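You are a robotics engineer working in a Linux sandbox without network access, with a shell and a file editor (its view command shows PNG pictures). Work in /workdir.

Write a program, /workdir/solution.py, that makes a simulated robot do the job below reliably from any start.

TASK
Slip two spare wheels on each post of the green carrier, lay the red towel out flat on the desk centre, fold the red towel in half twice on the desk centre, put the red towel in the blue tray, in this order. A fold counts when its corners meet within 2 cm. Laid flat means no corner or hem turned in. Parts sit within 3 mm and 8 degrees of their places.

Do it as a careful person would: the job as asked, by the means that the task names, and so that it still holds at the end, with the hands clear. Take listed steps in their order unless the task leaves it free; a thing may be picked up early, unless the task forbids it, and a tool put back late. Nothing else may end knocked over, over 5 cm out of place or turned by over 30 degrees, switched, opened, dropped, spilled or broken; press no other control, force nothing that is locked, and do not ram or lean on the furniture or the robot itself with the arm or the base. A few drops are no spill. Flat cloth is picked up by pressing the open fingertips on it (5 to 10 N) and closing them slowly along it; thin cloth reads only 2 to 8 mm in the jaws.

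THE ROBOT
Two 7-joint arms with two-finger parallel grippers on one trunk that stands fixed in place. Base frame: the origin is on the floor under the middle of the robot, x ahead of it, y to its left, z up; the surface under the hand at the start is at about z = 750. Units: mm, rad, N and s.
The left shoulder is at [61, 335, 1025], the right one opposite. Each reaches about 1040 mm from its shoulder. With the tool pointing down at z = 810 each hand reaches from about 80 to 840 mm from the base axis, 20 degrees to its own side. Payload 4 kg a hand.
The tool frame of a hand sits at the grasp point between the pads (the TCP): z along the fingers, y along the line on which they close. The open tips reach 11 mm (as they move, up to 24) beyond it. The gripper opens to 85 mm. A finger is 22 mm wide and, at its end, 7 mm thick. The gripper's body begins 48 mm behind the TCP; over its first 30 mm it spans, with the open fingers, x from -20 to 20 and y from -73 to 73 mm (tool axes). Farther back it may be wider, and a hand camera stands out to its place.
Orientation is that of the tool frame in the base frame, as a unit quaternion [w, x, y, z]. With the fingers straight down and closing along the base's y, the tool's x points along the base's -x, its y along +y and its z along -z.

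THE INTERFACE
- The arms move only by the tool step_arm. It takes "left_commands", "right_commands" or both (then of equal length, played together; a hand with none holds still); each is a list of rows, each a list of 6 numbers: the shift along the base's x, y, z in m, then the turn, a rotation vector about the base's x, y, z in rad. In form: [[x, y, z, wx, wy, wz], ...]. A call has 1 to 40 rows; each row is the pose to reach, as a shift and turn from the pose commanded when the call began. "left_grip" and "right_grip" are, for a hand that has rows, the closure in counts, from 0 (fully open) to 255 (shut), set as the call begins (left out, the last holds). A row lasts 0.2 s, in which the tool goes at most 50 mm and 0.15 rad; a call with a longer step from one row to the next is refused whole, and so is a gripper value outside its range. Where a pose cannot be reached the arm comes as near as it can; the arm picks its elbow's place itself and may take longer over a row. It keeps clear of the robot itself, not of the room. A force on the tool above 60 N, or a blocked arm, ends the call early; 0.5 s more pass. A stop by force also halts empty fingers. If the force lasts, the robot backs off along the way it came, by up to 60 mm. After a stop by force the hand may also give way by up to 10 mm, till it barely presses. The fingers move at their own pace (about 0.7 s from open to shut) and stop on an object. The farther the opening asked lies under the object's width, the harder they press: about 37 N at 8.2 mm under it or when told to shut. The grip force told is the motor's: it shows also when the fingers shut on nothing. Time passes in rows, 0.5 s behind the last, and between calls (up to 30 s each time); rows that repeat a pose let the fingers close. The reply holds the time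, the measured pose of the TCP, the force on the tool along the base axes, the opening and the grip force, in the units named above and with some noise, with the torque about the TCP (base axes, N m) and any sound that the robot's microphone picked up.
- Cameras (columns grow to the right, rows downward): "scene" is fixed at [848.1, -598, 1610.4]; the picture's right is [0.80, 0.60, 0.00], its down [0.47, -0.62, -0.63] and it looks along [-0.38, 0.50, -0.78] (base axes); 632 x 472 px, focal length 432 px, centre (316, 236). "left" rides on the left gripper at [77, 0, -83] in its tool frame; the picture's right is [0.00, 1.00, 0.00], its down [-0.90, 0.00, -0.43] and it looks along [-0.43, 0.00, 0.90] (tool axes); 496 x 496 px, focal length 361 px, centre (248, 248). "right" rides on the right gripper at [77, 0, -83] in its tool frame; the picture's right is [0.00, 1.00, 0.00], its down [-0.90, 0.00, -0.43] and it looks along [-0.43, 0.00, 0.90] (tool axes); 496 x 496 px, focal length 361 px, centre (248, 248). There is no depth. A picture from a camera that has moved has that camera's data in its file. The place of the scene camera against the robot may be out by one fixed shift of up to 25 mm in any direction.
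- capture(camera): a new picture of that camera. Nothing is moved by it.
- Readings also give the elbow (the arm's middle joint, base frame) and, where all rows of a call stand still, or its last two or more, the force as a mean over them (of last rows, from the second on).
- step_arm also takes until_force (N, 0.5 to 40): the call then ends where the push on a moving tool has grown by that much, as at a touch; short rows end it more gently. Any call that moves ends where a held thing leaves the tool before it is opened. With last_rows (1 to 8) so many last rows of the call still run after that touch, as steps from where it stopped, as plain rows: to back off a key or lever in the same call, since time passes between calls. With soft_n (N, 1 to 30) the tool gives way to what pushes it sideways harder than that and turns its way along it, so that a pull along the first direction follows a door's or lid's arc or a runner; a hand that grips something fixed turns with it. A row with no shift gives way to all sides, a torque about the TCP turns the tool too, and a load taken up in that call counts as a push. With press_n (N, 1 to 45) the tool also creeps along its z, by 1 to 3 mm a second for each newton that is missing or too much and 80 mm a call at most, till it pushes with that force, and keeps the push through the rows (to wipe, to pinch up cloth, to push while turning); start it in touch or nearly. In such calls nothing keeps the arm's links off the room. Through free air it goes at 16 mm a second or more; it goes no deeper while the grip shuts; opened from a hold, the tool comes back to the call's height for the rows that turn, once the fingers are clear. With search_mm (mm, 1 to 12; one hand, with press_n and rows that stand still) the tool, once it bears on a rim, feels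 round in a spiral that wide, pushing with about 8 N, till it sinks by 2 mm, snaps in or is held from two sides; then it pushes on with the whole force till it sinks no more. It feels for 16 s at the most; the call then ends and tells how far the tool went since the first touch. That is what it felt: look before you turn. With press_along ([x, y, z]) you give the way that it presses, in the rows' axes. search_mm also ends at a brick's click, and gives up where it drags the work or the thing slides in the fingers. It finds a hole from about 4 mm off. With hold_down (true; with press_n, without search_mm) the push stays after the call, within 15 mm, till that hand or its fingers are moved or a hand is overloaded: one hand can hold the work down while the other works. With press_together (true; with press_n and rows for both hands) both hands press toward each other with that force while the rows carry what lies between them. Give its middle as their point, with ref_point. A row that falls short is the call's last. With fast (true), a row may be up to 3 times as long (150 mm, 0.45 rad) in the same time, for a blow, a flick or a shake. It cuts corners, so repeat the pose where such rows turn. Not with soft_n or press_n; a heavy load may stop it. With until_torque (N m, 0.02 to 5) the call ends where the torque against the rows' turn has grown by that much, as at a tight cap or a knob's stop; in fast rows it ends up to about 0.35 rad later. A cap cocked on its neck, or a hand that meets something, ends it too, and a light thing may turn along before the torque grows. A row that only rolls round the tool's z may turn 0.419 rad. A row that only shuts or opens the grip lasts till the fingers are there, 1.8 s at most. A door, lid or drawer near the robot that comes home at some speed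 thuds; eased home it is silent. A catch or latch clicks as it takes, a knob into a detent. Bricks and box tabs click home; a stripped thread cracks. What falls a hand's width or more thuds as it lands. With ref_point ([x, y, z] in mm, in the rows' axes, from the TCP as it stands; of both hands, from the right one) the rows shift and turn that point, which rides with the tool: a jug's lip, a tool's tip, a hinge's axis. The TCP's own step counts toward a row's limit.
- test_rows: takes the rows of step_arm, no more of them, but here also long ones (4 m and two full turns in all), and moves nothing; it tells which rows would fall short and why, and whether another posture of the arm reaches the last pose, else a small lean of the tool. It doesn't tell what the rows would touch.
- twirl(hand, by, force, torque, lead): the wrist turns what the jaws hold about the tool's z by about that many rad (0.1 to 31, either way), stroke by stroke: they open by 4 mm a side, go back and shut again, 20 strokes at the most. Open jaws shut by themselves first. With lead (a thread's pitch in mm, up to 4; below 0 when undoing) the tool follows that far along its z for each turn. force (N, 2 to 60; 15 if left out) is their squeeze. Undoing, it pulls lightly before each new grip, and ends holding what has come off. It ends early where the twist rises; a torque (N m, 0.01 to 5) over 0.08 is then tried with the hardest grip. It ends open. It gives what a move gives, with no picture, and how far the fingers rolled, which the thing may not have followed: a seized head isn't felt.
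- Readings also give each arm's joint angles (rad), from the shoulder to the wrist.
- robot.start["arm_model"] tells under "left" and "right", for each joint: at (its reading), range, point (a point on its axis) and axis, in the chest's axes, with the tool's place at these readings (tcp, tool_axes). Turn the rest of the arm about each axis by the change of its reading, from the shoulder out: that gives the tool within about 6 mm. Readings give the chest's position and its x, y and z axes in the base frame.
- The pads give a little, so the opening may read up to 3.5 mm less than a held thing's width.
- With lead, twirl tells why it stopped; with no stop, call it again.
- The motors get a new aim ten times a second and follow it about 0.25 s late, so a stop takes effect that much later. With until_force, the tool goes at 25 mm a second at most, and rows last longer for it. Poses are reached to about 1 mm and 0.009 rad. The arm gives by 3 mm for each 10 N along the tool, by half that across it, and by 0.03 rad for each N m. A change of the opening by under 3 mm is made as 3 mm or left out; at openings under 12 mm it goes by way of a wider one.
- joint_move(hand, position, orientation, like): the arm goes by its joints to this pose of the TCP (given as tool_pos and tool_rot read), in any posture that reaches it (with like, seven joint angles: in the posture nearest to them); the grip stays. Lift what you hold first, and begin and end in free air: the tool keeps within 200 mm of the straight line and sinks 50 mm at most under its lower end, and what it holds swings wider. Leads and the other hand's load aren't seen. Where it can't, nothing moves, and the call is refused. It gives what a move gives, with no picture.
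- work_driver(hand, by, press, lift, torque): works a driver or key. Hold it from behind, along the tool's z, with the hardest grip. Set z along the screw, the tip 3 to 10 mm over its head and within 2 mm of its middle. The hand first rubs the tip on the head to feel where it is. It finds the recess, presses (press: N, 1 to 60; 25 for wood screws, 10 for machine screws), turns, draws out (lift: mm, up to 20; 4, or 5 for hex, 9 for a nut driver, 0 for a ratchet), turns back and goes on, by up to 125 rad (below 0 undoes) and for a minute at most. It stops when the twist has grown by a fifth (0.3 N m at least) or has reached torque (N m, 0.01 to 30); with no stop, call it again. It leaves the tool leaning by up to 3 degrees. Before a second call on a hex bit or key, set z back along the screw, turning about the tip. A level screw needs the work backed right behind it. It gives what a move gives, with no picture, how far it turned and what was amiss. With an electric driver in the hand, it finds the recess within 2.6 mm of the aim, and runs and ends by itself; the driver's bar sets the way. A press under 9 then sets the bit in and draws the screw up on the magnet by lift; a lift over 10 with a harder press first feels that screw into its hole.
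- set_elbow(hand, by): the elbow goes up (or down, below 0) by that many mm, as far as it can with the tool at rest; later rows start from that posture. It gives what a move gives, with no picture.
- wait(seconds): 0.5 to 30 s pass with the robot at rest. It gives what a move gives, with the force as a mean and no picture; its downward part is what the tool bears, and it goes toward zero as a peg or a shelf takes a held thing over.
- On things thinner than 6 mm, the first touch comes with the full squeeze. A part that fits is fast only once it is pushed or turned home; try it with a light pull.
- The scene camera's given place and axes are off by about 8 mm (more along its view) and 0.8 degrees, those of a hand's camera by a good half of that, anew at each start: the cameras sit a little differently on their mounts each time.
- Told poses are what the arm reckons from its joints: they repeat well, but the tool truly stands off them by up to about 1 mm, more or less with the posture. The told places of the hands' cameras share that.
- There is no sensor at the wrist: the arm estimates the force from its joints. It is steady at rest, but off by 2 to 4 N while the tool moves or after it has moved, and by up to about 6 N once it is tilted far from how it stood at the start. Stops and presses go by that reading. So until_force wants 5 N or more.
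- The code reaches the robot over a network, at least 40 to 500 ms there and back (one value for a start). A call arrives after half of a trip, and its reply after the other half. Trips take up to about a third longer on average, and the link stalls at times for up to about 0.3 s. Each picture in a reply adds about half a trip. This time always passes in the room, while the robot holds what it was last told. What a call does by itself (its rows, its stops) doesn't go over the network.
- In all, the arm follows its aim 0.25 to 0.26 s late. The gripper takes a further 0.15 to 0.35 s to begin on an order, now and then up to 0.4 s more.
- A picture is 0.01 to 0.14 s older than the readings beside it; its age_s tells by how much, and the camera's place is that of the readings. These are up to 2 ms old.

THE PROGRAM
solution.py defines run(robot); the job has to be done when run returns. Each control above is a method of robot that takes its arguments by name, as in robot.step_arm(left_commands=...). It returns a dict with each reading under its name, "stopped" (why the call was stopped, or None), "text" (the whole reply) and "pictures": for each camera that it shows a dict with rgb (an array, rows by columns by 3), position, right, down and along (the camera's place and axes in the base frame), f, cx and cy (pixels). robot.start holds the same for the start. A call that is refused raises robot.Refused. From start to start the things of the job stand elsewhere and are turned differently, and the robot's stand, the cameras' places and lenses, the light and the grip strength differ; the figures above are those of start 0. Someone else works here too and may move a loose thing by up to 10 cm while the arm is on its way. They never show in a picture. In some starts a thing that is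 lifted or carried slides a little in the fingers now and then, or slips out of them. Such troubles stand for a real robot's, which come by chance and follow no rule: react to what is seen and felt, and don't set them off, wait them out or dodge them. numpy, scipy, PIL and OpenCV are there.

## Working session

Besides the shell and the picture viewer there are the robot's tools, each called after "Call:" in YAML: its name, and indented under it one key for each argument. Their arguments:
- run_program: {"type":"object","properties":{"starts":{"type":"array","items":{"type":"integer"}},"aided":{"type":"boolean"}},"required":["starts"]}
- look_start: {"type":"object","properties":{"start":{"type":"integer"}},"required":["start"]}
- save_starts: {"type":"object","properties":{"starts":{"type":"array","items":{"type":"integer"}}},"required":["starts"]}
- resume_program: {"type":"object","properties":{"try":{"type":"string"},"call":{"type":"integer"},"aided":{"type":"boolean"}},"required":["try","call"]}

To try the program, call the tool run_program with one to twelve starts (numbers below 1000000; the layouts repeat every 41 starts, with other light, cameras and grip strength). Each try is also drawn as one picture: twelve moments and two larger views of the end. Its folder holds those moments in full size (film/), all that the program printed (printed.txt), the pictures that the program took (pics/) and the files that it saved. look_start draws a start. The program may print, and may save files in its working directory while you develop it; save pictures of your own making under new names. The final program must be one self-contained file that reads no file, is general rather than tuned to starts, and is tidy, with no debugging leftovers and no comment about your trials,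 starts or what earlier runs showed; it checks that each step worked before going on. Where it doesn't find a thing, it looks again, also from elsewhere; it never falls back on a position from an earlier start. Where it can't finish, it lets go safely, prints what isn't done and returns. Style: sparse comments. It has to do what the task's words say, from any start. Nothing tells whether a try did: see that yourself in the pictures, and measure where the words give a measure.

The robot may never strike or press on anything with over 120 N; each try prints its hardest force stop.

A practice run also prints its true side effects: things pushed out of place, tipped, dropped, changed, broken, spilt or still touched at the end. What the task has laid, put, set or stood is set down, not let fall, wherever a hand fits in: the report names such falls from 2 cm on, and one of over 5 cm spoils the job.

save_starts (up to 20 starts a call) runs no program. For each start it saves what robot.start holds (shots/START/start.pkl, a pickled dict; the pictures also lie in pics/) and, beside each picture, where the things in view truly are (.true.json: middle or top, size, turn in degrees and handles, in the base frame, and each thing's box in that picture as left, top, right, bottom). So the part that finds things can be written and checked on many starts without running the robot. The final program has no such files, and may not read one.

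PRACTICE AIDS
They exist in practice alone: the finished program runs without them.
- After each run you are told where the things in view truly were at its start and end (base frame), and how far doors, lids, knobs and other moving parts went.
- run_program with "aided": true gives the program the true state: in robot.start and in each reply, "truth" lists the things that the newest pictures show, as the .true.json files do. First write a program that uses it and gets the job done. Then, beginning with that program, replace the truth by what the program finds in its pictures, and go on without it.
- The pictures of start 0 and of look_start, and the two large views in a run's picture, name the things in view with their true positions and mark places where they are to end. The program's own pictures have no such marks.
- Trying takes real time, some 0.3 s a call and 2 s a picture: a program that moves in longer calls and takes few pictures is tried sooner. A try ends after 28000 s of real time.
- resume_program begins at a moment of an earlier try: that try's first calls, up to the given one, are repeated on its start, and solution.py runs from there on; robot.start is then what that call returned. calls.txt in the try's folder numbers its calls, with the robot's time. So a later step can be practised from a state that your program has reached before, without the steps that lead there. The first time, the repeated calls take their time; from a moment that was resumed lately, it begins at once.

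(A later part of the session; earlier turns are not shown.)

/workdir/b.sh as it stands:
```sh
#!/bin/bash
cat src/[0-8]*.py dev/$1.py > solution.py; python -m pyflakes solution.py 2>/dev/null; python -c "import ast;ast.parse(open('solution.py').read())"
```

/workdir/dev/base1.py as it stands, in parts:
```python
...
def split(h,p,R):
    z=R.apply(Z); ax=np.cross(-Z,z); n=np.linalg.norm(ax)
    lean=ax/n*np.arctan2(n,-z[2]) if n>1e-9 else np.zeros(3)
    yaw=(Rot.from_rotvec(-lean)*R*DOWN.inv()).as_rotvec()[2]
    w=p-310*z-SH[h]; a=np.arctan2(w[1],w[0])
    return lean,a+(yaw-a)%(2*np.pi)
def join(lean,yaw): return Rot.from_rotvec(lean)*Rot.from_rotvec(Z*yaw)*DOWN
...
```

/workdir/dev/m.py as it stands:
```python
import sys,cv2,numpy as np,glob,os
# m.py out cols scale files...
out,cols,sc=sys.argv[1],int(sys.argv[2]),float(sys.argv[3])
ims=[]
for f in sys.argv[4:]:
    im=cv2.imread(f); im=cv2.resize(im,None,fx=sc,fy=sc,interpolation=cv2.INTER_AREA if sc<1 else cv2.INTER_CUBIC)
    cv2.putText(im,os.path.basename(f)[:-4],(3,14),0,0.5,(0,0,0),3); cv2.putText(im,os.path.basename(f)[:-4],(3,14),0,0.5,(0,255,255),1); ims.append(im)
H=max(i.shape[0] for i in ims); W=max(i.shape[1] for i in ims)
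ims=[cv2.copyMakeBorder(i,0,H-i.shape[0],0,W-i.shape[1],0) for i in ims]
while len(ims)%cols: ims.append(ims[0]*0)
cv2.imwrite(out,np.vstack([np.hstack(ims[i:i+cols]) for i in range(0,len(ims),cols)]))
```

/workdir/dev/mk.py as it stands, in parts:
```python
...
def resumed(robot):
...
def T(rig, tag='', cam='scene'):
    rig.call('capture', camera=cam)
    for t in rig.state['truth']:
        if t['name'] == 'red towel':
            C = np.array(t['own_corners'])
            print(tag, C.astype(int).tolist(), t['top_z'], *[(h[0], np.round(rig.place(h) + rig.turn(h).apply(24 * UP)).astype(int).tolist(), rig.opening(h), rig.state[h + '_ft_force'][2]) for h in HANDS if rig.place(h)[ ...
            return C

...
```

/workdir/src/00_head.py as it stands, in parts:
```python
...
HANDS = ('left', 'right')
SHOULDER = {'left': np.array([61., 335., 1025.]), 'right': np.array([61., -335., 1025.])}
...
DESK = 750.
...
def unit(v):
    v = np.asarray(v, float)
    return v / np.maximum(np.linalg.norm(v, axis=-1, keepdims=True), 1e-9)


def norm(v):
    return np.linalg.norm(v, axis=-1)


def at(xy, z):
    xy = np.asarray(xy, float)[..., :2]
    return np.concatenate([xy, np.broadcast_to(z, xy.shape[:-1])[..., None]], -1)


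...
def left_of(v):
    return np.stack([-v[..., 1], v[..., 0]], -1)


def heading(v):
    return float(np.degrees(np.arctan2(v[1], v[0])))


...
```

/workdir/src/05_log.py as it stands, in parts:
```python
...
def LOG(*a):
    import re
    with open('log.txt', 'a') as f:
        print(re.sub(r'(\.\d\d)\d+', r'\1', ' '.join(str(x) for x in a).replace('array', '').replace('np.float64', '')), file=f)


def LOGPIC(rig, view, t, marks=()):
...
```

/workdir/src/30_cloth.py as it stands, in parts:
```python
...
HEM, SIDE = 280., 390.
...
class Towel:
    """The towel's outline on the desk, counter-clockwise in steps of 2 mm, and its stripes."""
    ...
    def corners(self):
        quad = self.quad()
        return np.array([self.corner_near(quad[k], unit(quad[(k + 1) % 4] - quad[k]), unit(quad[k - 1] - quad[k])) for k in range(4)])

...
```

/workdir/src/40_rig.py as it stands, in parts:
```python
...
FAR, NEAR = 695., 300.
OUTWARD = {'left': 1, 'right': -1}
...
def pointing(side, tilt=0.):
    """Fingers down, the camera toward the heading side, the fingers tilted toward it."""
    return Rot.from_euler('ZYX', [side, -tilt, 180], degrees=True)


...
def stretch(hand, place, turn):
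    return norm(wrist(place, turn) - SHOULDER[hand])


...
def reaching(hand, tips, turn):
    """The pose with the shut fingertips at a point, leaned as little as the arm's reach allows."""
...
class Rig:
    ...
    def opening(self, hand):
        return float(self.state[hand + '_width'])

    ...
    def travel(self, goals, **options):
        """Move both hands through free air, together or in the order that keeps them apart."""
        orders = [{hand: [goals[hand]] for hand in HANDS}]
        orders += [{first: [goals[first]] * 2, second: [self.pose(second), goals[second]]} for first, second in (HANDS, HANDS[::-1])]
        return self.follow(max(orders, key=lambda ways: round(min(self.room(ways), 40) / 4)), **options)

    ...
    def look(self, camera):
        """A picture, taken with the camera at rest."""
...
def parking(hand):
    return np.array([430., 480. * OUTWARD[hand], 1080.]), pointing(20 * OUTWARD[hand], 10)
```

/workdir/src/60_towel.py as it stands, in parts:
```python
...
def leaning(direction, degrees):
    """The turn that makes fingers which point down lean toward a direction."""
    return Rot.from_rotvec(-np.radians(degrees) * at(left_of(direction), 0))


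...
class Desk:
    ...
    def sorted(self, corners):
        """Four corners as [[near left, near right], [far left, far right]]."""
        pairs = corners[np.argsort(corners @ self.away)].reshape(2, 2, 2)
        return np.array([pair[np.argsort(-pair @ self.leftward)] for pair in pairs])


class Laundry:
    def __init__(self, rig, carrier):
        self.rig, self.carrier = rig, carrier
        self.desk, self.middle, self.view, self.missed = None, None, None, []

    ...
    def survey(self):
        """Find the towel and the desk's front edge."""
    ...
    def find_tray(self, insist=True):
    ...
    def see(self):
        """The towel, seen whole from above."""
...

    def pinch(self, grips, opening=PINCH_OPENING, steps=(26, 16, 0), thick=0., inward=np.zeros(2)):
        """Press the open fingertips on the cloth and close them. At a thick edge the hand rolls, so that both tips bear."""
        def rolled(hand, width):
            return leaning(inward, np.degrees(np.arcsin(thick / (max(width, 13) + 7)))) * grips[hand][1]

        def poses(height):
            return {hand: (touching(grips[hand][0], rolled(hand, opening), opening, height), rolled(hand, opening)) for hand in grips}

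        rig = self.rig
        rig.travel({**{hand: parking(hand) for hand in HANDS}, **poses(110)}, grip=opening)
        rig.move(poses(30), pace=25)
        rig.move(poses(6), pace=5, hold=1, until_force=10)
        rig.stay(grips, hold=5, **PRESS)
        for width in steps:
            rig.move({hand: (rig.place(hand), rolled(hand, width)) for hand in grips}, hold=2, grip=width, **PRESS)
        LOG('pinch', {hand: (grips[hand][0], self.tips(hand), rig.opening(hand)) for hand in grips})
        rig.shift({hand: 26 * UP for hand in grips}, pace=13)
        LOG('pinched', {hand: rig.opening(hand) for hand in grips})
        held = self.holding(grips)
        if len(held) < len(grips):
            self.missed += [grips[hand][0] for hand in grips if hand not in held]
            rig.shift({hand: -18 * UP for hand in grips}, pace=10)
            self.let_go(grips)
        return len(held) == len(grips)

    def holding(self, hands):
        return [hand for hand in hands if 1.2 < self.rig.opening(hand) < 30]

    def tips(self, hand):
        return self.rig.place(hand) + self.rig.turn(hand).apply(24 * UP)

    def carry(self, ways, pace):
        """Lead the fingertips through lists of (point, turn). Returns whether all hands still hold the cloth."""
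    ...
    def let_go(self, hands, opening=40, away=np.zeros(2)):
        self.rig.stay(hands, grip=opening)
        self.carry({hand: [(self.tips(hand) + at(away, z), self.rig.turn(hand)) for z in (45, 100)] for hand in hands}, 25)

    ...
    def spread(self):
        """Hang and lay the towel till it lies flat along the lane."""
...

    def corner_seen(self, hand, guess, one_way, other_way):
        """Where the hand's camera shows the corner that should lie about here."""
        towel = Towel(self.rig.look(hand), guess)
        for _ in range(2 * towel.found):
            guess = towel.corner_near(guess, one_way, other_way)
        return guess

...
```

```bash
cd /workdir && tail -1 runs/030_start3/calls.txt; cat > dev/x3.py <<'E'
def run(robot):
    rig, self = resumed(robot)
    self.middle = np.array([605., -155])
    for n, back in enumerate((60, 95, 40)):
        towel = self.see()
        T(rig, 'start %d' % back, 'right')
        LOGPIC(rig, self.view, towel)
        near, far = self.desk.sorted(towel.corners())
        along = unit(far[1] - near[1]); across = left_of(along); hand = 'right'
        point = far[1] - back * along + 27 * across
        self.pinch({hand: (point, pointing(heading(along), 0))}, 60, (48, 36, 26, 0), 11, across)
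        T(rig, 'pinched', hand)
        def way(origin, steps):
            return {hand: [(at(origin + v * across, DESK + z), leaning(across, lean) * pointing(heading(along))) for v, z, lean in steps]}
        self.carry(way(point, ((20, 60, 30), (50, 120, 35), (70, 190, 35))), 25)
        T(rig, 'hang'); rig.look(hand)
        goal = point + 50 * across
        self.carry(way(goal, ((115, 180, 45), (110, 125, 45), (70, 95, 45), (20, 50, 40), (0, 28, 35))), 15)
        T(rig, 'down', hand)
        self.let_go([hand], 40, -12 * across)
        T(rig, 'laid', hand)
        self.middle = self.middle + 50 * across
    LOGPIC(rig, self.view, self.see())
E
python dev/mk.py 028 3 x3
```

```text
146 211.0 s capture
```

Call:
resume_program:
  try: "030_start3"
  call: 146
  aided: true

```text
start 3: the program ran to its end; ended at 298 s after 65 calls; force stops 0; side effects: none; picture: runs/031_start3/film.png
truly, at the start (base frame, mm): green wheel carrier middle [633.0, -436.0, 789.0], turned -86.0 degrees; white-rimmed spare wheel middle [459.0, -388.0, 768.0], turned -167.0 degrees; white-rimmed spare wheel middle [483.0, -488.0, 768.0], turned -86.0 degrees; white-rimmed spare wheel middle [555.0, -399.0, 768.0], turned -86.0 degrees; white-rimmed spare wheel middle [561.0, -483.0, 768.0], turned -86.0 degrees; red towel middle [568.0, -65.0, 768.0], its own corners [[556.0, -33.0, 753.0], [453.0, -97.0, 756.0], [670.0, -159.0, 753.0], [598.0, 80.0, 753.0]], 32% lying open; desk centre top [615.0, -90.0, 750.0], turned -90.0 degrees; pit tray top [550.0, 272.0, 754.0], turned -88.0 degrees; small plywood board middle [558.0, -441.0, 753.0], turned -86.0 degrees; blue tray middle [550.0, 272.0, 765.0], turned -88.0 degrees; 2 mm black hex key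 middle [850.0, 25.0, 751.0], turned -102.0 degrees; wheel nut middle [715.0, -515.0, 780.0], turned -70.0 degrees
truly, at the end (base frame, mm): green wheel carrier middle [633.0, -436.0, 789.0], turned -86.0 degrees; white-rimmed spare wheel middle [459.0, -388.0, 768.0], turned -167.0 degrees; white-rimmed spare wheel middle [483.0, -488.0, 768.0], turned -86.0 degrees; white-rimmed spare wheel middle [555.0, -399.0, 768.0], turned -86.0 degrees; white-rimmed spare wheel middle [561.0, -483.0, 768.0], turned -86.0 degrees; red towel middle [649.0, -37.0, 767.0], its own corners [[701.0, -133.0, 773.0], [694.0, -113.0, 753.0], [684.0, -142.0, 753.0], [690.0, -145.0, 759.0]], 26% lying open; desk centre top [615.0, -90.0, 750.0], turned -90.0 degrees; pit tray top [550.0, 272.0, 754.0], turned -88.0 degrees; instruction sheet middle [535.0, 650.0, 750.0], its own corners [[423.0, 712.0, 750.0], [438.0, 565.0, 750.0], [647.0, 587.0, 750.0], [632.0, 734.0, 750.0]], 100% lying open; blue tray middle [550.0, 272.0, 765.0], turned -88.0 degrees
truly, parts that move: right suspension arm turns from 0 (shut) to 22 (open) degrees: -0 at the start, -0 to -0 on the way, -0 at the end; pinion shaft turns from 0 (shut) to 360 (open) degrees: -0 at the start, -0 to -0 on the way, -0 at the end
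start 60 [[704, -202, 778], [705, -209, 753], [699, -218, 761], [703, -216, 777]] 790.0
pinched [[702, -194, 817], [687, -202, 783], [684, -217, 781], [688, -222, 803]] 817.0 ('r', [650, -185, 780], 13.7, -2.9)
hang [[697, -131, 980], [683, -142, 944], [681, -156, 940], [685, -162, 963]] 980.0 ('r', [646, -124, 940], 13.7, -1.2)
down [[696, -148, 822], [685, -162, 781], [682, -177, 779], [687, -183, 800]] 822.0 ('r', [648, -145, 779], 12.8, 0.2)
laid [[704, -177, 774], [689, -182, 753], [691, -194, 756], [697, -195, 767]] 786.0 ('r', [649, -157, 878], 40.8, -1.7)
start 95 [[704, -177, 774], [689, -182, 753], [691, -194, 756], [697, -195, 767]] 786.0
pinched [[697, -186, 808], [677, -185, 766], [670, -191, 764], [680, -203, 777]] 821.0 ('r', [620, -147, 783], 17.2, -2.7)
hang [[706, -127, 965], [687, -125, 923], [680, -131, 920], [689, -143, 933]] 981.0 ('r', [629, -88, 939], 17.2, -1.7)
down [[702, -149, 801], [681, -144, 759], [674, -150, 756], [683, -164, 770]] 816.0 ('r', [625, -107, 779], 16.8, -0.3)
laid [[701, -154, 774], [693, -154, 753], [686, -169, 753], [694, -171, 765]] 790.0 ('r', [623, -119, 879], 40.8, -0.4)
start 40 [[701, -154, 774], [693, -154, 753], [686, -169, 753], [694, -171, 765]] 790.0
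pinched [[696, -143, 815], [692, -139, 781], [694, -141, 777], [693, -157, 790]] 815.0 ('r', [673, -130, 779], 12.4, -2.3)
hang [[711, -86, 976], [706, -80, 942], [709, -82, 938], [707, -99, 951]] 976.0
down [[706, -107, 814], [701, -100, 779], [704, -102, 776], [703, -117, 788]] 814.0 ('r', [683, -92, 778], 12.0, 0.5)
laid [[701, -133, 773], [694, -113, 753], [684, -142, 753], [690, -145, 759]] 798.0 ('r', [680, -103, 878], 41.2, -1.4)
```

```bash
cd /workdir && ls runs/031_start3/pics/*.png | tr '\n' ' '; python dev/m.py v/b.png 5 .8 $(ls runs/031_start3/pics/*.png | sed -n '3,7p;9,13p') runs/031_start3/plan*.jpg
```

```text
runs/031_start3/pics/178_right.png runs/031_start3/pics/180_right.png runs/031_start3/pics/182_right.png runs/031_start3/pics/193_right.png runs/031_start3/pics/195_scene.png runs/031_start3/pics/196_right.png runs/031_start3/pics/198_right.png runs/031_start3/pics/201_right.png runs/031_start3/pics/203_right.png runs/031_start3/pics/204_right.png runs/031_start3/pics/215_right.png runs/031_start3/pics/218_scene.png runs/031_start3/pics/219_right.png runs/031_start3/pics/221_right.png runs/031_start3/pics/224_right.png runs/031_start3/pics/226_right.png runs/031_start3/pics/227_right.png runs/031_start3/pics/238_right.png runs/031_start3/pics/240_scene.png runs/031_start3/pics/241_right.png runs/031_start3/pics/243_right.png runs/031_start3/pics/246_right.png runs/031_start3/pics/248_right.png 
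```

View /workdir/v/b.png

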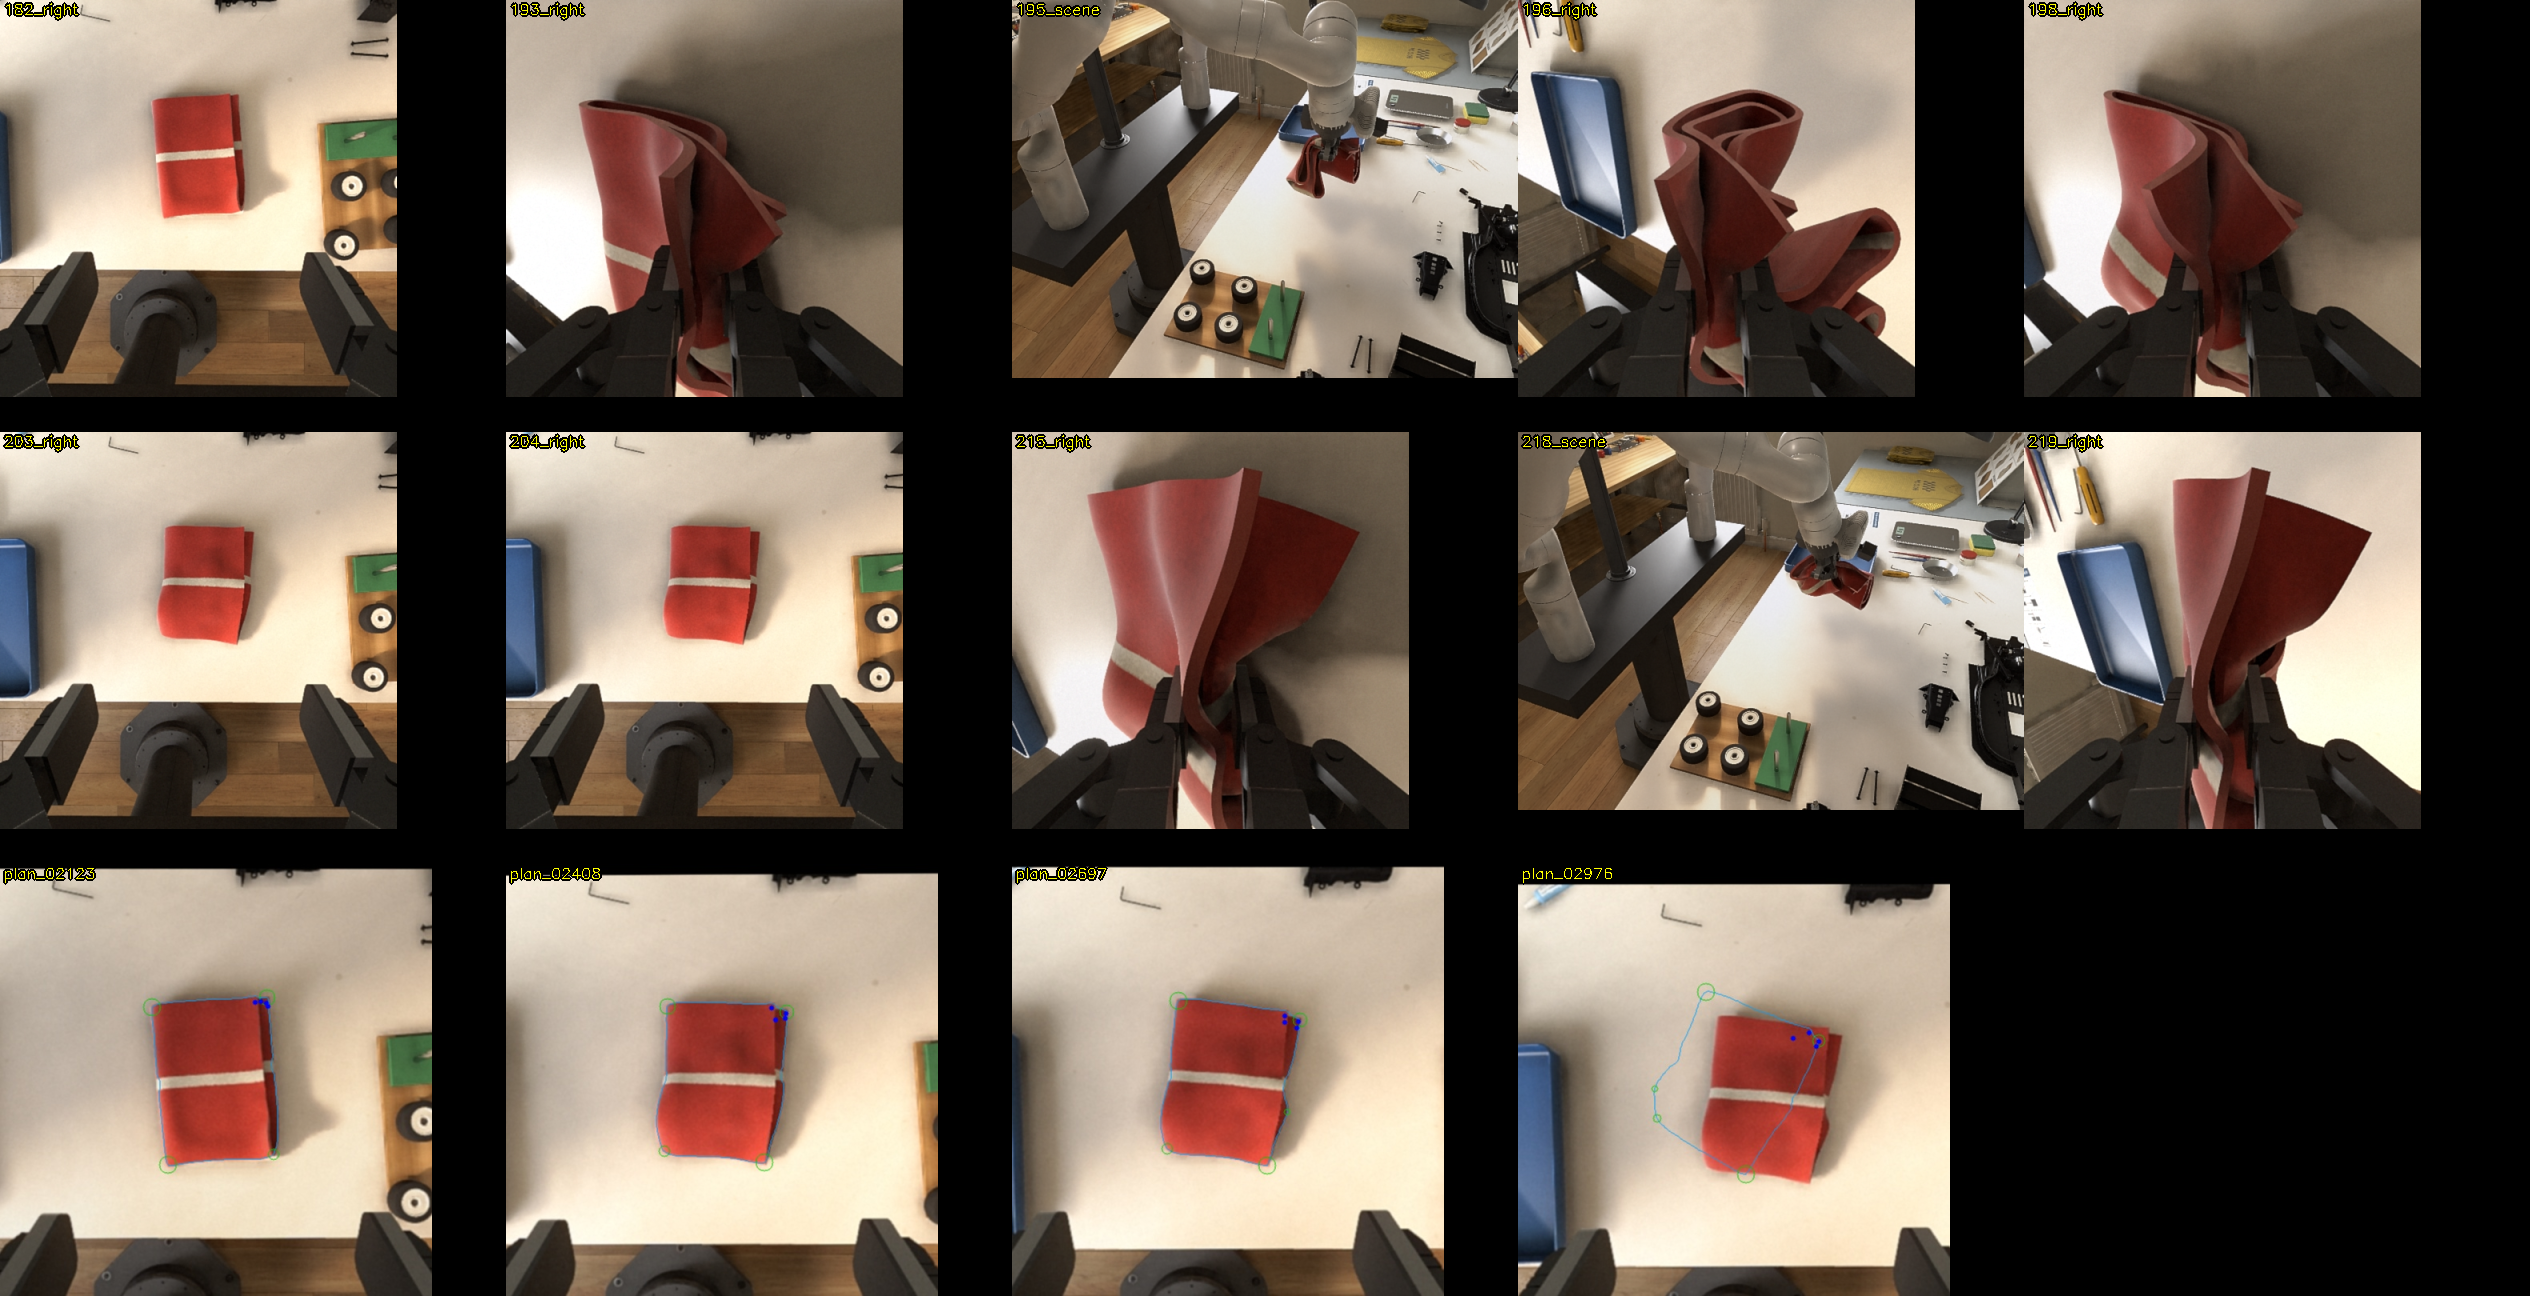

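```bash
cd /workdir && python - <<'E'
p='src/60_towel.py'; s=open(p).read()
i=s.index("    def corner_seen(")
s=s[:i]+'''    def corner_seen(self, view, guess, outward, level=DESK + 3):
        """The towel's outermost point near a guess."""
        towel = Towel(view, guess, level)
        close = towel.outline[norm(towel.outline - guess) < 45] if towel.found else []
        return close[(close @ outward).argmax()] if len(close) else guess

    def match_cameras(self, corner, outward, turn):
        """Correct the left camera on a corner that the right one has measured."""
        rig = self.rig
        rig.travel({'left': reaching('left', at(corner, DESK + 90), turn), 'right': parking('right')}, hold=2)
        view = rig.look('left')
        miss, ray = at(corner - self.corner_seen(view, corner, outward), 0), unit(at(corner, DESK) - view.place)
        if norm(miss) < 18:
            rig.errors['left'][:3] += (miss - ray * (miss @ ray)) @ view.axes
        LOG('matched', miss, rig.errors['left'])

    def frame(self, towel):
        """The near and far corners, the direction along the towel, and the one toward the hand that will carry it."""
        near, far = self.desk.sorted(towel.corners())
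        along = unit((far - near).mean(0))
        return near, far, along, OUTWARD[self.bearer] * left_of(along)

    def first_fold(self, towel):
        """Take the near corners, draw the towel nearer, and lay them on the far ones."""
        near, far, along, aside = self.frame(towel)
        outward = np.outer([1, -1], left_of(along))
        turns, points = [pointing(heading(way)) for way in outward], near + 14 * along - 16 * outward
        self.match_cameras(self.corner_seen(self.view, near[0], outward[0] - along), outward[0] - along, turns[0])
        if not self.pinch(dict(zip(HANDS, zip(points, turns)))):
            return False
        pull, span = np.clip(norm(far.mean(0)) - 710, 20, 155), norm(points[0] - points[1]) - 3
        start, far = points - pull * along, far - (pull + 18) * along
        for stage in ((0, 786), (.225, 876), (.5, 900), (.7, 866)), ((.9, 805), (1, 776)):
            # The upper layer lies a little aside, since the second fold gives it the shorter way.
            end = far.mean(0) - 37 * along + 10 * aside + np.outer([.5, -.5], unit(far[0] - far[1])) * span
            self.carry({hand: [(at(start[k] + part * (end[k] - start[k]), z), leaning(-outward[k], 5) * turns[k]) for part, z in stage]
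                        for k, hand in enumerate(HANDS)}, 28)
            if stage[-1][0] < 1:
                LOG('fold1 guess', far.ravel())
                far = np.array([self.corner_seen(self.rig.look(hand), far[k], along + outward[k]) for k, hand in enumerate(HANDS)])
                along = -left_of(unit(far[0] - far[1]))
                LOG('fold1 seen', far.ravel())
        self.let_go(HANDS, 26)
        self.middle = far.mean(0) - SIDE / 4 * along
        return True

    def second_fold(self, towel):
        """Take one side with one hand behind the other, and lay it on the other side."""
        near, far, along, aside = self.frame(towel)
        (source, target), backward = np.argsort(far @ aside), unit(near - far)
        outer, inner = sorted(HANDS, key=lambda hand: norm(self.middle - SHOULDER[hand][:2]))
        side, backs = heading(along), {outer: 15, inner: 165}
        tilt = next((t for t in range(16, 50, 2) if max(stretch(outer, at(p, 775), pointing(side, t)) for p in far) < FAR - 15), 50)
        turns = {outer: pointing(side, tilt), inner: pointing(side, tilt + 16)}
        starts = {hand: far[source] + back * backward[source] + 18 * aside for hand, back in backs.items()}
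        if not self.pinch({hand: (starts[hand], turns[hand]) for hand in HANDS}, 38, (30, 22, 15, 0), 6, aside, 6.5):
            return False
        corner = far[target] - 14 * aside
        for stage in ((.1, 800), (.3, 840), (.5, 860), (.7, 845)), ((.85, 818), (.95, 798)), ((1, 788),):
            ends = {hand: corner + (back + 1) * backward[target] - 45 * aside for hand, back in backs.items()}
            self.carry({hand: [(at(starts[hand] + part * (ends[hand] - starts[hand]), z), leaning(aside, 16 * (1 - part)) * turns[hand])
                               for part, z in stage] for hand in HANDS}, 20)
            LOG('fold2 guess', corner)
            corner = self.corner_seen(self.rig.look(outer), corner, along + aside, DESK + 11)
            LOG('fold2 seen', corner, {h: self.tips(h) for h in HANDS})
        self.let_go(HANDS, 28)
        self.middle = corner - HEM / 4 * aside - SIDE / 4 * along
        return True

    def stow(self, towel):
        """Take all layers at the open side, and draw the towel into the tray with its spine trailing."""
        near, far, along, aside = self.frame(towel)
        hand, free = self.bearer, (far @ aside).argmax()
        self.find_tray()
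        tray, lengthwise = self.desk.tray
        point, across = far[free] + 88 * unit(near[free] - far[free]) - 27 * aside, OUTWARD[hand] * left_of(lengthwise)
        if not self.pinch({hand: (point, pointing(heading(along)))}, 60, (48, 36, 26, 0), 11, -aside, 11):
            return False

        def way(origin, steps):
            return {hand: [(at(origin + v * across, DESK + z), leaning(-across, lean) * pointing(heading(lengthwise))) for v, z, lean in steps]}

        self.carry(way(point, ((-20, 60, 30), (-50, 120, 35), (-70, 195, 40))), 25)
        self.carry(way(tray, ((-45, 195, 45),)), 25)
        self.carry(way(tray, ((-45, 135, 45), (-20, 95, 45), (15, 55, 40), (35, 32, 35))), 15)
        self.let_go([hand], 40, 10 * across)
        self.middle = tray
        return True

    def run(self):
        self.survey()
        self.find_tray()
        self.bearer = min(HANDS, key=lambda hand: norm(self.desk.tray[0] - SHOULDER[hand][:2]))
        for steps in ((self.first_fold, self.second_fold), (self.first_fold, self.second_fold, self.stow)):
            towel = self.spread()
            for step in steps:
                for _ in range(3):
                    done = step(towel)
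                    if step == self.stow and done:
                        self.find_tray()
                        towel = Towel(self.view, self.middle, DESK + 20)
                    else:
                        towel = self.see()
                    LOGPIC(self.rig, self.view, towel)
                    c = self.desk.sorted(towel.corners())
                    LOG(step.__name__, done, c.ravel(), norm(c[1] - c[0]), norm(c[:, 0] - c[:, 1]), towel.area)
                    if done:
                        break
'''
s=s.replace("thick=0., inward=np.zeros(2)):","thick=0., inward=np.zeros(2), least=1.2):")
s=s.replace("held = self.holding(grips)\n","held = self.holding(grips, least)\n")
s=s.replace("""    def holding(self, hands):
        return [hand for hand in hands if 1.2 < self.rig.opening(hand) < 30]""","""    def holding(self, hands, least=1.2):
        return [hand for hand in hands if least < self.rig.opening(hand) < 30]""")
s=s.replace("self.desk, self.middle, self.view, self.missed = None, None, None, []","self.desk, self.middle, self.view, self.bearer, self.missed = None, None, None, None, []")
open(p,'w').write(s)
E
cat > dev/sum.py <<'E'
import sys,re,ast,numpy as np
np.set_printoptions(precision=0,suppress=True,linewidth=220)
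run=sys.argv[1]
num=lambda l:[float(x) for x in re.findall(r'-?\d+\.?\d*',l)]
I=lambda a:np.round(a).astype(int).tolist()
for s in sys.argv[2:]:
    last=None; rounds=0; o=None; out=[]; jaws=''; seen=[]
    for l in open(f'/workdir/runs/{run}_start{s}/log.txt'):
        l=l.rstrip()
        if l.startswith('  look'):
            t=ast.literal_eval(l[l.index('['):])
            if t: last=np.array(t[0][0],float)
        elif l.startswith('tray') and 'desk' in l: hd=np.radians(num(l[l.index('desk'):])[0]); A=np.array([[np.cos(hd),np.sin(hd)],[-np.sin(hd),np.cos(hd)]])
        elif l.startswith('choose'): rounds+=1
        elif l.startswith('matched'):
            P=last[:,:2]@A.T; k=np.argsort(P[:,0]); n,f=k[:2],k[2:]; f=f[np.argsort(-P[f,1])]; n=n[np.argsort(P[n,1])]; o=np.r_[f,n]
            out.append(f'\n  rounds {rounds}'); rounds=0
        elif l.startswith('pinched'): jaws=' '.join('%.0f'%x for x in num(l))
        elif l.startswith('fold1 seen'): seen=' seen-true '+str(I(np.reshape(num(l)[1:],(2,2))-last[o][:2,:2]))
        elif l.startswith('fold2 seen'):
            v=num(l)[1:]; T=np.reshape(v[2:],(2,3)); T=T[(T[:,:2]@A[0]).argmax()]; C=last[o]; k=np.argsort(C[:,2])[:2]; k=k[C[k,2].argmax()]
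            seen=' seen-true '+str(I(np.array(v[:2])-C[k,:2]))
        elif 'SHORT' in l: out.append('\n'+l[:150])
        elif l.startswith('check'): out.append('\n   '+l[:150])
        elif re.match('first_fold|second_fold|stow',l):
            C=last[o]; R=(C[:,:2]-C[0,:2])@A.T; D=np.linalg.norm(R[:,None]-R,axis=2); name,ok=l.split()[:2]; v=num(l)
            if ok!='True': out.append(f'\n   {name} {ok} jaws {jaws}')
            elif name=='first_fold':
                a=(C[0]-C[1])[:2]; a/=np.linalg.norm(a); M=np.array([[a[1],-a[0]],a]).T
                out.append(f'\n   f1 L {I((C[3]-C[0])[:2]@M)} R {I((C[2]-C[1])[:2]@M)} jaws {jaws}{seen} dims {I(v[8:12])}')
            else:
                x=f'{seen} flaps {I((C[:,:2]-T[:2])@A.T)}' if name!='stow' else f' {I(R)}'
                out.append(f'\n   {name[:4]} MAX {D.max():.0f} jaws {jaws}{x} z {I(C[:,2]-750)} dims {I(v[8:12])}')
    print('==',s,''.join(out), f'\n  rounds {rounds} unfinished' if rounds else '')
E
./b.sh r_towel
```

```text
(no output)
```

Call:
run_program:
  starts: [11,13,16,3,18,9]
  aided: true

```text
start 11: the program ran to its end; ended at 847 s after 412 calls; force stops 0; side effects: none; picture: runs/032_start11/film.png
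truly, at the start (base frame, mm): green wheel carrier middle [769.0, -214.0, 788.0], turned 79.0 degrees; white-rimmed spare wheel middle [561.0, -197.0, 768.0], turned -163.0 degrees; white-rimmed spare wheel middle [622.0, -340.0, 768.0], turned 87.0 degrees; white-rimmed spare wheel middle [545.0, -314.0, 766.0], turned -134.0 degrees; white-rimmed spare wheel middle [710.0, -351.0, 767.0], turned -69.0 degrees; red towel middle [713.0, 117.0, 769.0], its own corners [[699.0, 169.0, 753.0], [611.0, 73.0, 757.0], [826.0, 41.0, 753.0], [675.0, 247.0, 773.0]], 27% lying open; desk centre top [715.0, 60.0, 750.0], turned -90.0 degrees; pit tray top [650.0, 399.0, 754.0], turned -87.0 degrees; small plywood board middle [665.0, -265.0, 753.0], turned -90.0 degrees
truly, at the end (base frame, mm): green wheel carrier middle [769.0, -214.0, 788.0], turned 79.0 degrees; white-rimmed spare wheel middle [561.0, -197.0, 768.0], turned -163.0 degrees; white-rimmed spare wheel middle [622.0, -340.0, 768.0], turned 87.0 degrees; white-rimmed spare wheel middle [545.0, -314.0, 766.0], turned -134.0 degrees; white-rimmed spare wheel middle [710.0, -351.0, 767.0], turned -69.0 degrees; red towel middle [643.0, 404.0, 771.0], its own corners [[723.0, 481.0, 777.0], [700.0, 467.0, 757.0], [720.0, 484.0, 757.0], [722.0, 486.0, 767.0]], 26% lying open; desk centre top [715.0, 60.0, 750.0], turned -90.0 degrees; pit tray top [650.0, 399.0, 754.0], turned -87.0 degrees; blue tray middle [650.0, 399.0, 765.0], turned -87.0 degrees
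truly, parts that move: shock absorber rod slides from 0 (shut) to 11 (open) mm: -0 at the start, -0 to -0 on the way, -0 at the end; parts scale tare button slides from 0 (shut) to 2 (open) mm: -0 at the start, -0 to -0 on the way, -0 at the end
END 847.1

start 13: the program ran to its end; ended at 566 s after 268 calls; force stops 0; side effects: none; picture: runs/032_start13/film.png
truly, at the start (base frame, mm): green wheel carrier middle [769.0, -297.0, 788.0], turned 112.0 degrees; white-rimmed spare wheel middle [567.0, -321.0, 767.0], turned -154.0 degrees; white-rimmed spare wheel middle [611.0, -387.0, 768.0], turned -84.0 degrees; white-rimmed spare wheel middle [680.0, -295.0, 768.0], turned -84.0 degrees; white-rimmed spare wheel middle [700.0, -425.0, 766.0], turned 30.0 degrees; red towel middle [754.0, -16.0, 768.0], its own corners [[733.0, 6.0, 753.0], [670.0, -90.0, 756.0], [893.0, -48.0, 753.0], [710.0, 134.0, 753.0]], 34% lying open; desk centre top [715.0, -40.0, 750.0], turned -90.0 degrees; pit tray top [647.0, 303.0, 754.0], turned -89.0 degrees; small plywood board middle [684.0, -337.0, 753.0], turned -84.0 degrees; blue tray middle [647.0, 303.0, 765.0], turned -89.0 degrees
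truly, at the end (base frame, mm): green wheel carrier middle [769.0, -297.0, 788.0], turned 112.0 degrees; white-rimmed spare wheel middle [567.0, -321.0, 767.0], turned -154.0 degrees; white-rimmed spare wheel middle [611.0, -387.0, 768.0], turned -84.0 degrees; white-rimmed spare wheel middle [680.0, -295.0, 768.0], turned -84.0 degrees; white-rimmed spare wheel middle [700.0, -425.0, 766.0], turned 30.0 degrees; red towel middle [644.0, -30.0, 756.0], its own corners [[741.0, 99.0, 753.0], [731.0, -177.0, 755.0], [743.0, -152.0, 759.0], [726.0, 116.0, 754.0]], 53% lying open; desk centre top [715.0, -40.0, 750.0], turned -90.0 degrees; pit tray top [647.0, 303.0, 754.0], turned -89.0 degrees; blue tray middle [647.0, 303.0, 765.0], turned -89.0 degrees; instruction sheet middle [635.0, 700.0, 750.0], its own corners [[523.0, 762.0, 750.0], [538.0, 615.0, 750.0], [747.0, 637.0, 750.0], [732.0, 784.0, 750.0]], 100% lying open
truly, parts that move: tester knob turns from 0 (shut) to 135 (open) degrees: 45 at the start, 45 to 45 on the way, 45 at the end; right suspension arm turns from 0 (shut) to 22 (open) degrees: -0 at the start, -0 to -0 on the way, -0 at the end
END 565.3

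start 16: the program ran to its end; ended at 627 s after 262 calls; force stops 0; side effects: none; picture: runs/032_start16/film.png
truly, at the start (base frame, mm): green wheel carrier middle [752.0, -170.0, 789.0], turned -80.0 degrees; white-rimmed spare wheel middle [594.0, -154.0, 768.0], turned -80.0 degrees; white-rimmed spare wheel middle [613.0, -248.0, 768.0], turned 47.0 degrees; white-rimmed spare wheel middle [671.0, -141.0, 768.0], turned -80.0 degrees; white-rimmed spare wheel middle [685.0, -224.0, 768.0], turned -80.0 degrees; red towel middle [703.0, 147.0, 767.0], its own corners [[679.0, 179.0, 753.0], [599.0, 86.0, 756.0], [817.0, 55.0, 753.0], [756.0, 318.0, 753.0]], 36% lying open; desk centre top [715.0, 110.0, 750.0], turned -90.0 degrees; pit tray top [650.0, 422.0, 754.0], turned -87.0 degrees; small plywood board middle [678.0, -182.0, 753.0], turned -80.0 degrees; wheel nut middle [815.0, -315.0, 780.0], turned -70.0 degrees; hub carrier middle [818.0, -314.0, 766.0], turned -70.0 degrees; wheel nut middle [815.0, -360.0, 780.0], turned -120.0 degrees
truly, at the end (base frame, mm): green wheel carrier middle [752.0, -170.0, 789.0], turned -80.0 degrees; white-rimmed spare wheel middle [594.0, -154.0, 768.0], turned -80.0 degrees; white-rimmed spare wheel middle [613.0, -248.0, 768.0], turned 47.0 degrees; white-rimmed spare wheel middle [671.0, -141.0, 768.0], turned -80.0 degrees; white-rimmed spare wheel middle [685.0, -224.0, 768.0], turned -80.0 degrees; red towel middle [639.0, 431.0, 769.0], its own corners [[712.0, 511.0, 757.0], [719.0, 509.0, 767.0], [715.0, 506.0, 780.0], [716.0, 493.0, 757.0]], 25% lying open; desk centre top [715.0, 110.0, 750.0], turned -90.0 degrees; pit tray top [649.0, 414.0, 754.0], turned -87.0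 degrees; blue tray middle [649.0, 414.0, 765.0], turned -87.0 degrees
truly, parts that move: shock absorber rod slides from 0 (shut) to 11 (open) mm: -0 at the start, -0 to -0 on the way, -0 at the end; right suspension arm turns from 0 (shut) to 22 (open) degrees: -0 at the start, -0 to -0 on the way, -0 at the end; parts scale tare button slides from 0 (shut) to 2 (open) mm: -0 at the start, -0 to -0 on the way, -0 at the end
END 626.6

start 3: the program ran to its end; ended at 531 s after 257 calls; force stops 0; side effects: none; picture: runs/032_start3/film.png
truly, at the start (base frame, mm): green wheel carrier middle [633.0, -436.0, 789.0], turned -86.0 degrees; white-rimmed spare wheel middle [459.0, -388.0, 768.0], turned -167.0 degrees; white-rimmed spare wheel middle [483.0, -488.0, 768.0], turned -86.0 degrees; white-rimmed spare wheel middle [555.0, -399.0, 768.0], turned -86.0 degrees; white-rimmed spare wheel middle [561.0, -483.0, 768.0], turned -86.0 degrees; red towel middle [568.0, -65.0, 768.0], its own corners [[556.0, -33.0, 753.0], [453.0, -97.0, 756.0], [670.0, -159.0, 753.0], [598.0, 80.0, 753.0]], 32% lying open; desk centre top [615.0, -90.0, 750.0], turned -90.0 degrees; pit tray top [550.0, 272.0, 754.0], turned -88.0 degrees; small plywood board middle [558.0, -441.0, 753.0], turned -86.0 degrees; blue tray middle [550.0, 272.0, 765.0], turned -88.0 degrees; 2 mm black hex key middle [850.0, 25.0, 751.0], turned -102.0 degrees; wheel nut middle [715.0, -515.0, 780.0], turned -70.0 degrees
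truly, at the end (base frame, mm): green wheel carrier middle [633.0, -436.0, 789.0], turned -86.0 degrees; white-rimmed spare wheel middle [459.0, -388.0, 768.0], turned -167.0 degrees; white-rimmed spare wheel middle [483.0, -488.0, 768.0], turned -86.0 degrees; white-rimmed spare wheel middle [555.0, -399.0, 768.0], turned -86.0 degrees; white-rimmed spare wheel middle [561.0, -483.0, 768.0], turned -86.0 degrees; red towel middle [543.0, 279.0, 771.0], its own corners [[623.0, 344.0, 772.0], [599.0, 341.0, 757.0], [614.0, 356.0, 757.0], [618.0, 358.0, 761.0]], 25% lying open; desk centre top [615.0, -90.0, 750.0], turned -90.0 degrees; pit tray top [550.0, 272.0, 754.0], turned -88.0 degrees; instruction sheet middle [535.0, 650.0, 750.0], its own corners [[423.0, 712.0, 750.0], [438.0, 565.0, 750.0], [647.0, 587.0, 750.0], [632.0, 734.0, 750.0]], 100% lying open; blue tray middle [550.0, 272.0, 765.0], turned -88.0 degrees
truly, parts that move: shock absorber rod slides from 0 (shut) to 11 (open) mm: -0 at the start, -0 to -0 on the way, -0 at the end; right suspension arm turns from 0 (shut) to 22 (open) degrees: -0 at the start, -0 to -0 on the way, -0 at the end; pinion shaft turns from 0 (shut) to 360 (open) degrees: -0 at the start, -0 to -0 on the way, -0 at the end; crown gear turns from 0 (shut) to 360 (open) degrees: -0 at the start, -0 to -0 on the way, -0 at the end
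END 530.8

start 18: the program ran to its end; ended at 570 s after 290 calls; force stops 0; side effects: none; picture: runs/032_start18/film.png
truly, at the start (base frame, mm): green wheel carrier middle [713.0, -185.0, 788.0], turned -111.0 degrees; white-rimmed spare wheel middle [507.0, -128.0, 767.0], turned 71.0 degrees; white-rimmed spare wheel middle [495.0, -266.0, 766.0], turned 12.0 degrees; white-rimmed spare wheel middle [615.0, -173.0, 768.0], turned -90.0 degrees; white-rimmed spare wheel middle [615.0, -257.0, 768.0], turned -90.0 degrees; red towel middle [725.0, 73.0, 770.0], its own corners [[714.0, 119.0, 753.0], [620.0, 29.0, 756.0], [845.0, 0.0, 753.0], [695.0, 206.0, 776.0]], 28% lying open; desk centre top [665.0, 110.0, 750.0], turned -90.0 degrees; pit tray top [600.0, 435.0, 754.0], turned -94.0 degrees; small plywood board middle [615.0, -215.0, 753.0], turned -90.0 degrees
truly, at the end (base frame, mm): green wheel carrier middle [713.0, -185.0, 788.0], turned -111.0 degrees; white-rimmed spare wheel middle [507.0, -128.0, 767.0], turned 71.0 degrees; white-rimmed spare wheel middle [495.0, -266.0, 766.0], turned 12.0 degrees; white-rimmed spare wheel middle [615.0, -173.0, 768.0], turned -90.0 degrees; white-rimmed spare wheel middle [615.0, -257.0, 768.0], turned -90.0 degrees; red towel middle [614.0, 77.0, 756.0], its own corners [[703.0, 218.0, 759.0], [704.0, -57.0, 768.0], [706.0, -57.0, 753.0], [708.0, 209.0, 757.0]], 51% lying open; desk centre top [665.0, 110.0, 750.0], turned -90.0 degrees; pit tray top [600.0, 435.0, 754.0], turned -94.0 degrees; blue tray middle [600.0, 435.0, 765.0], turned -94.0 degrees
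truly, parts that move: shock absorber rod slides from 0 (shut) to 11 (open) mm: -0 at the start, -0 to -0 on the way, -0 at the end; tester knob turns from 0 (shut) to 135 (open) degrees: 45 at the start, 45 to 45 on the way, 45 at the end; right suspension arm turns from 0 (shut) to 22 (open) degrees: -0 at the start, -0 to -0 on the way, -0 at the end; pinion shaft turns from 0 (shut) to 360 (open) degrees: -0 at the start, -0 to -0 on the way, -0 at the end
END 570.0

start 9: the program ran to its end; ended at 581 s after 275 calls; force stops 0; side effects: none; picture: runs/032_start9/film.png
truly, at the start (base frame, mm): green wheel carrier middle [640.0, -365.0, 789.0], turned -90.0 degrees; white-rimmed spare wheel middle [461.0, -278.0, 767.0], turned -160.0 degrees; white-rimmed spare wheel middle [476.0, -356.0, 768.0], turned -104.0 degrees; white-rimmed spare wheel middle [560.0, -296.0, 768.0], turned 11.0 degrees; white-rimmed spare wheel middle [568.0, -422.0, 768.0], turned 83.0 degrees; red towel middle [616.0, 38.0, 770.0], its own corners [[614.0, 59.0, 753.0], [543.0, -52.0, 760.0], [749.0, 36.0, 753.0], [520.0, 137.0, 762.0]], 28% lying open; desk centre top [615.0, -40.0, 750.0], turned -90.0 degrees; pit tray top [551.0, 281.0, 754.0], turned -95.0 degrees; small plywood board middle [565.0, -365.0, 753.0], turned -90.0 degrees; wheel nut middle [715.0, -465.0, 780.0], turned -70.0 degrees; wheel nut middle [715.0, -510.0, 780.0], turned -120.0 degrees; hub carrier middle [718.0, -464.0, 766.0], turned -70.0 degrees; hub carrier middle [717.0, -512.0, 766.0], turned -120.0 degrees; model shock absorber middle [716.0, -565.0, 757.0], turned -90.0 degrees; drive shaft middle [778.0, -390.0, 753.0], turned -94.0 degrees; shock absorber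 rod middle [742.0, -565.0, 757.0], slid to -0.0 (shut 0.0, open 11.0)
truly, at the end (base frame, mm): green wheel carrier middle [640.0, -365.0, 789.0], turned -90.0 degrees; white-rimmed spare wheel middle [461.0, -278.0, 767.0], turned -160.0 degrees; white-rimmed spare wheel middle [476.0, -356.0, 768.0], turned -104.0 degrees; white-rimmed spare wheel middle [560.0, -296.0, 768.0], turned 11.0 degrees; white-rimmed spare wheel middle [568.0, -422.0, 768.0], turned 83.0 degrees; red towel middle [557.0, 176.0, 764.0], its own corners [[632.0, 100.0, 765.0], [596.0, 355.0, 757.0], [724.0, 197.0, 753.0], [567.0, -20.0, 753.0]], 58% lying open; desk centre top [615.0, -40.0, 750.0], turned -90.0 degrees; pit tray top [551.0, 281.0, 754.0], turned -95.0 degrees; blue tray middle [551.0, 281.0, 765.0], turned -95.0 degrees; instruction sheet middle [535.0, 700.0, 750.0], its own corners [[423.0, 762.0, 750.0], [438.0, 615.0, 750.0], [647.0, 637.0, 750.0], [632.0, 784.0, 750.0]], 100% lying open
truly, parts that move: shock absorber rod slides from 0 (shut) to 11 (open) mm: -0 at the start, -0 to -0 on the way, -0 at the end; tester switch slides from 0 (shut) to 10 (open) mm: 0 at the start, 0 to 0 on the way, 0 at the end; parts scale tare button slides from 0 (shut) to 2 (open) mm: -0 at the start, -0 to -0 on the way, -0 at the end; right suspension arm turns from 0 (shut) to 22 (open) degrees: -0 at the start, -0 to -0 on the way, -0 at the end
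END 580.8
```

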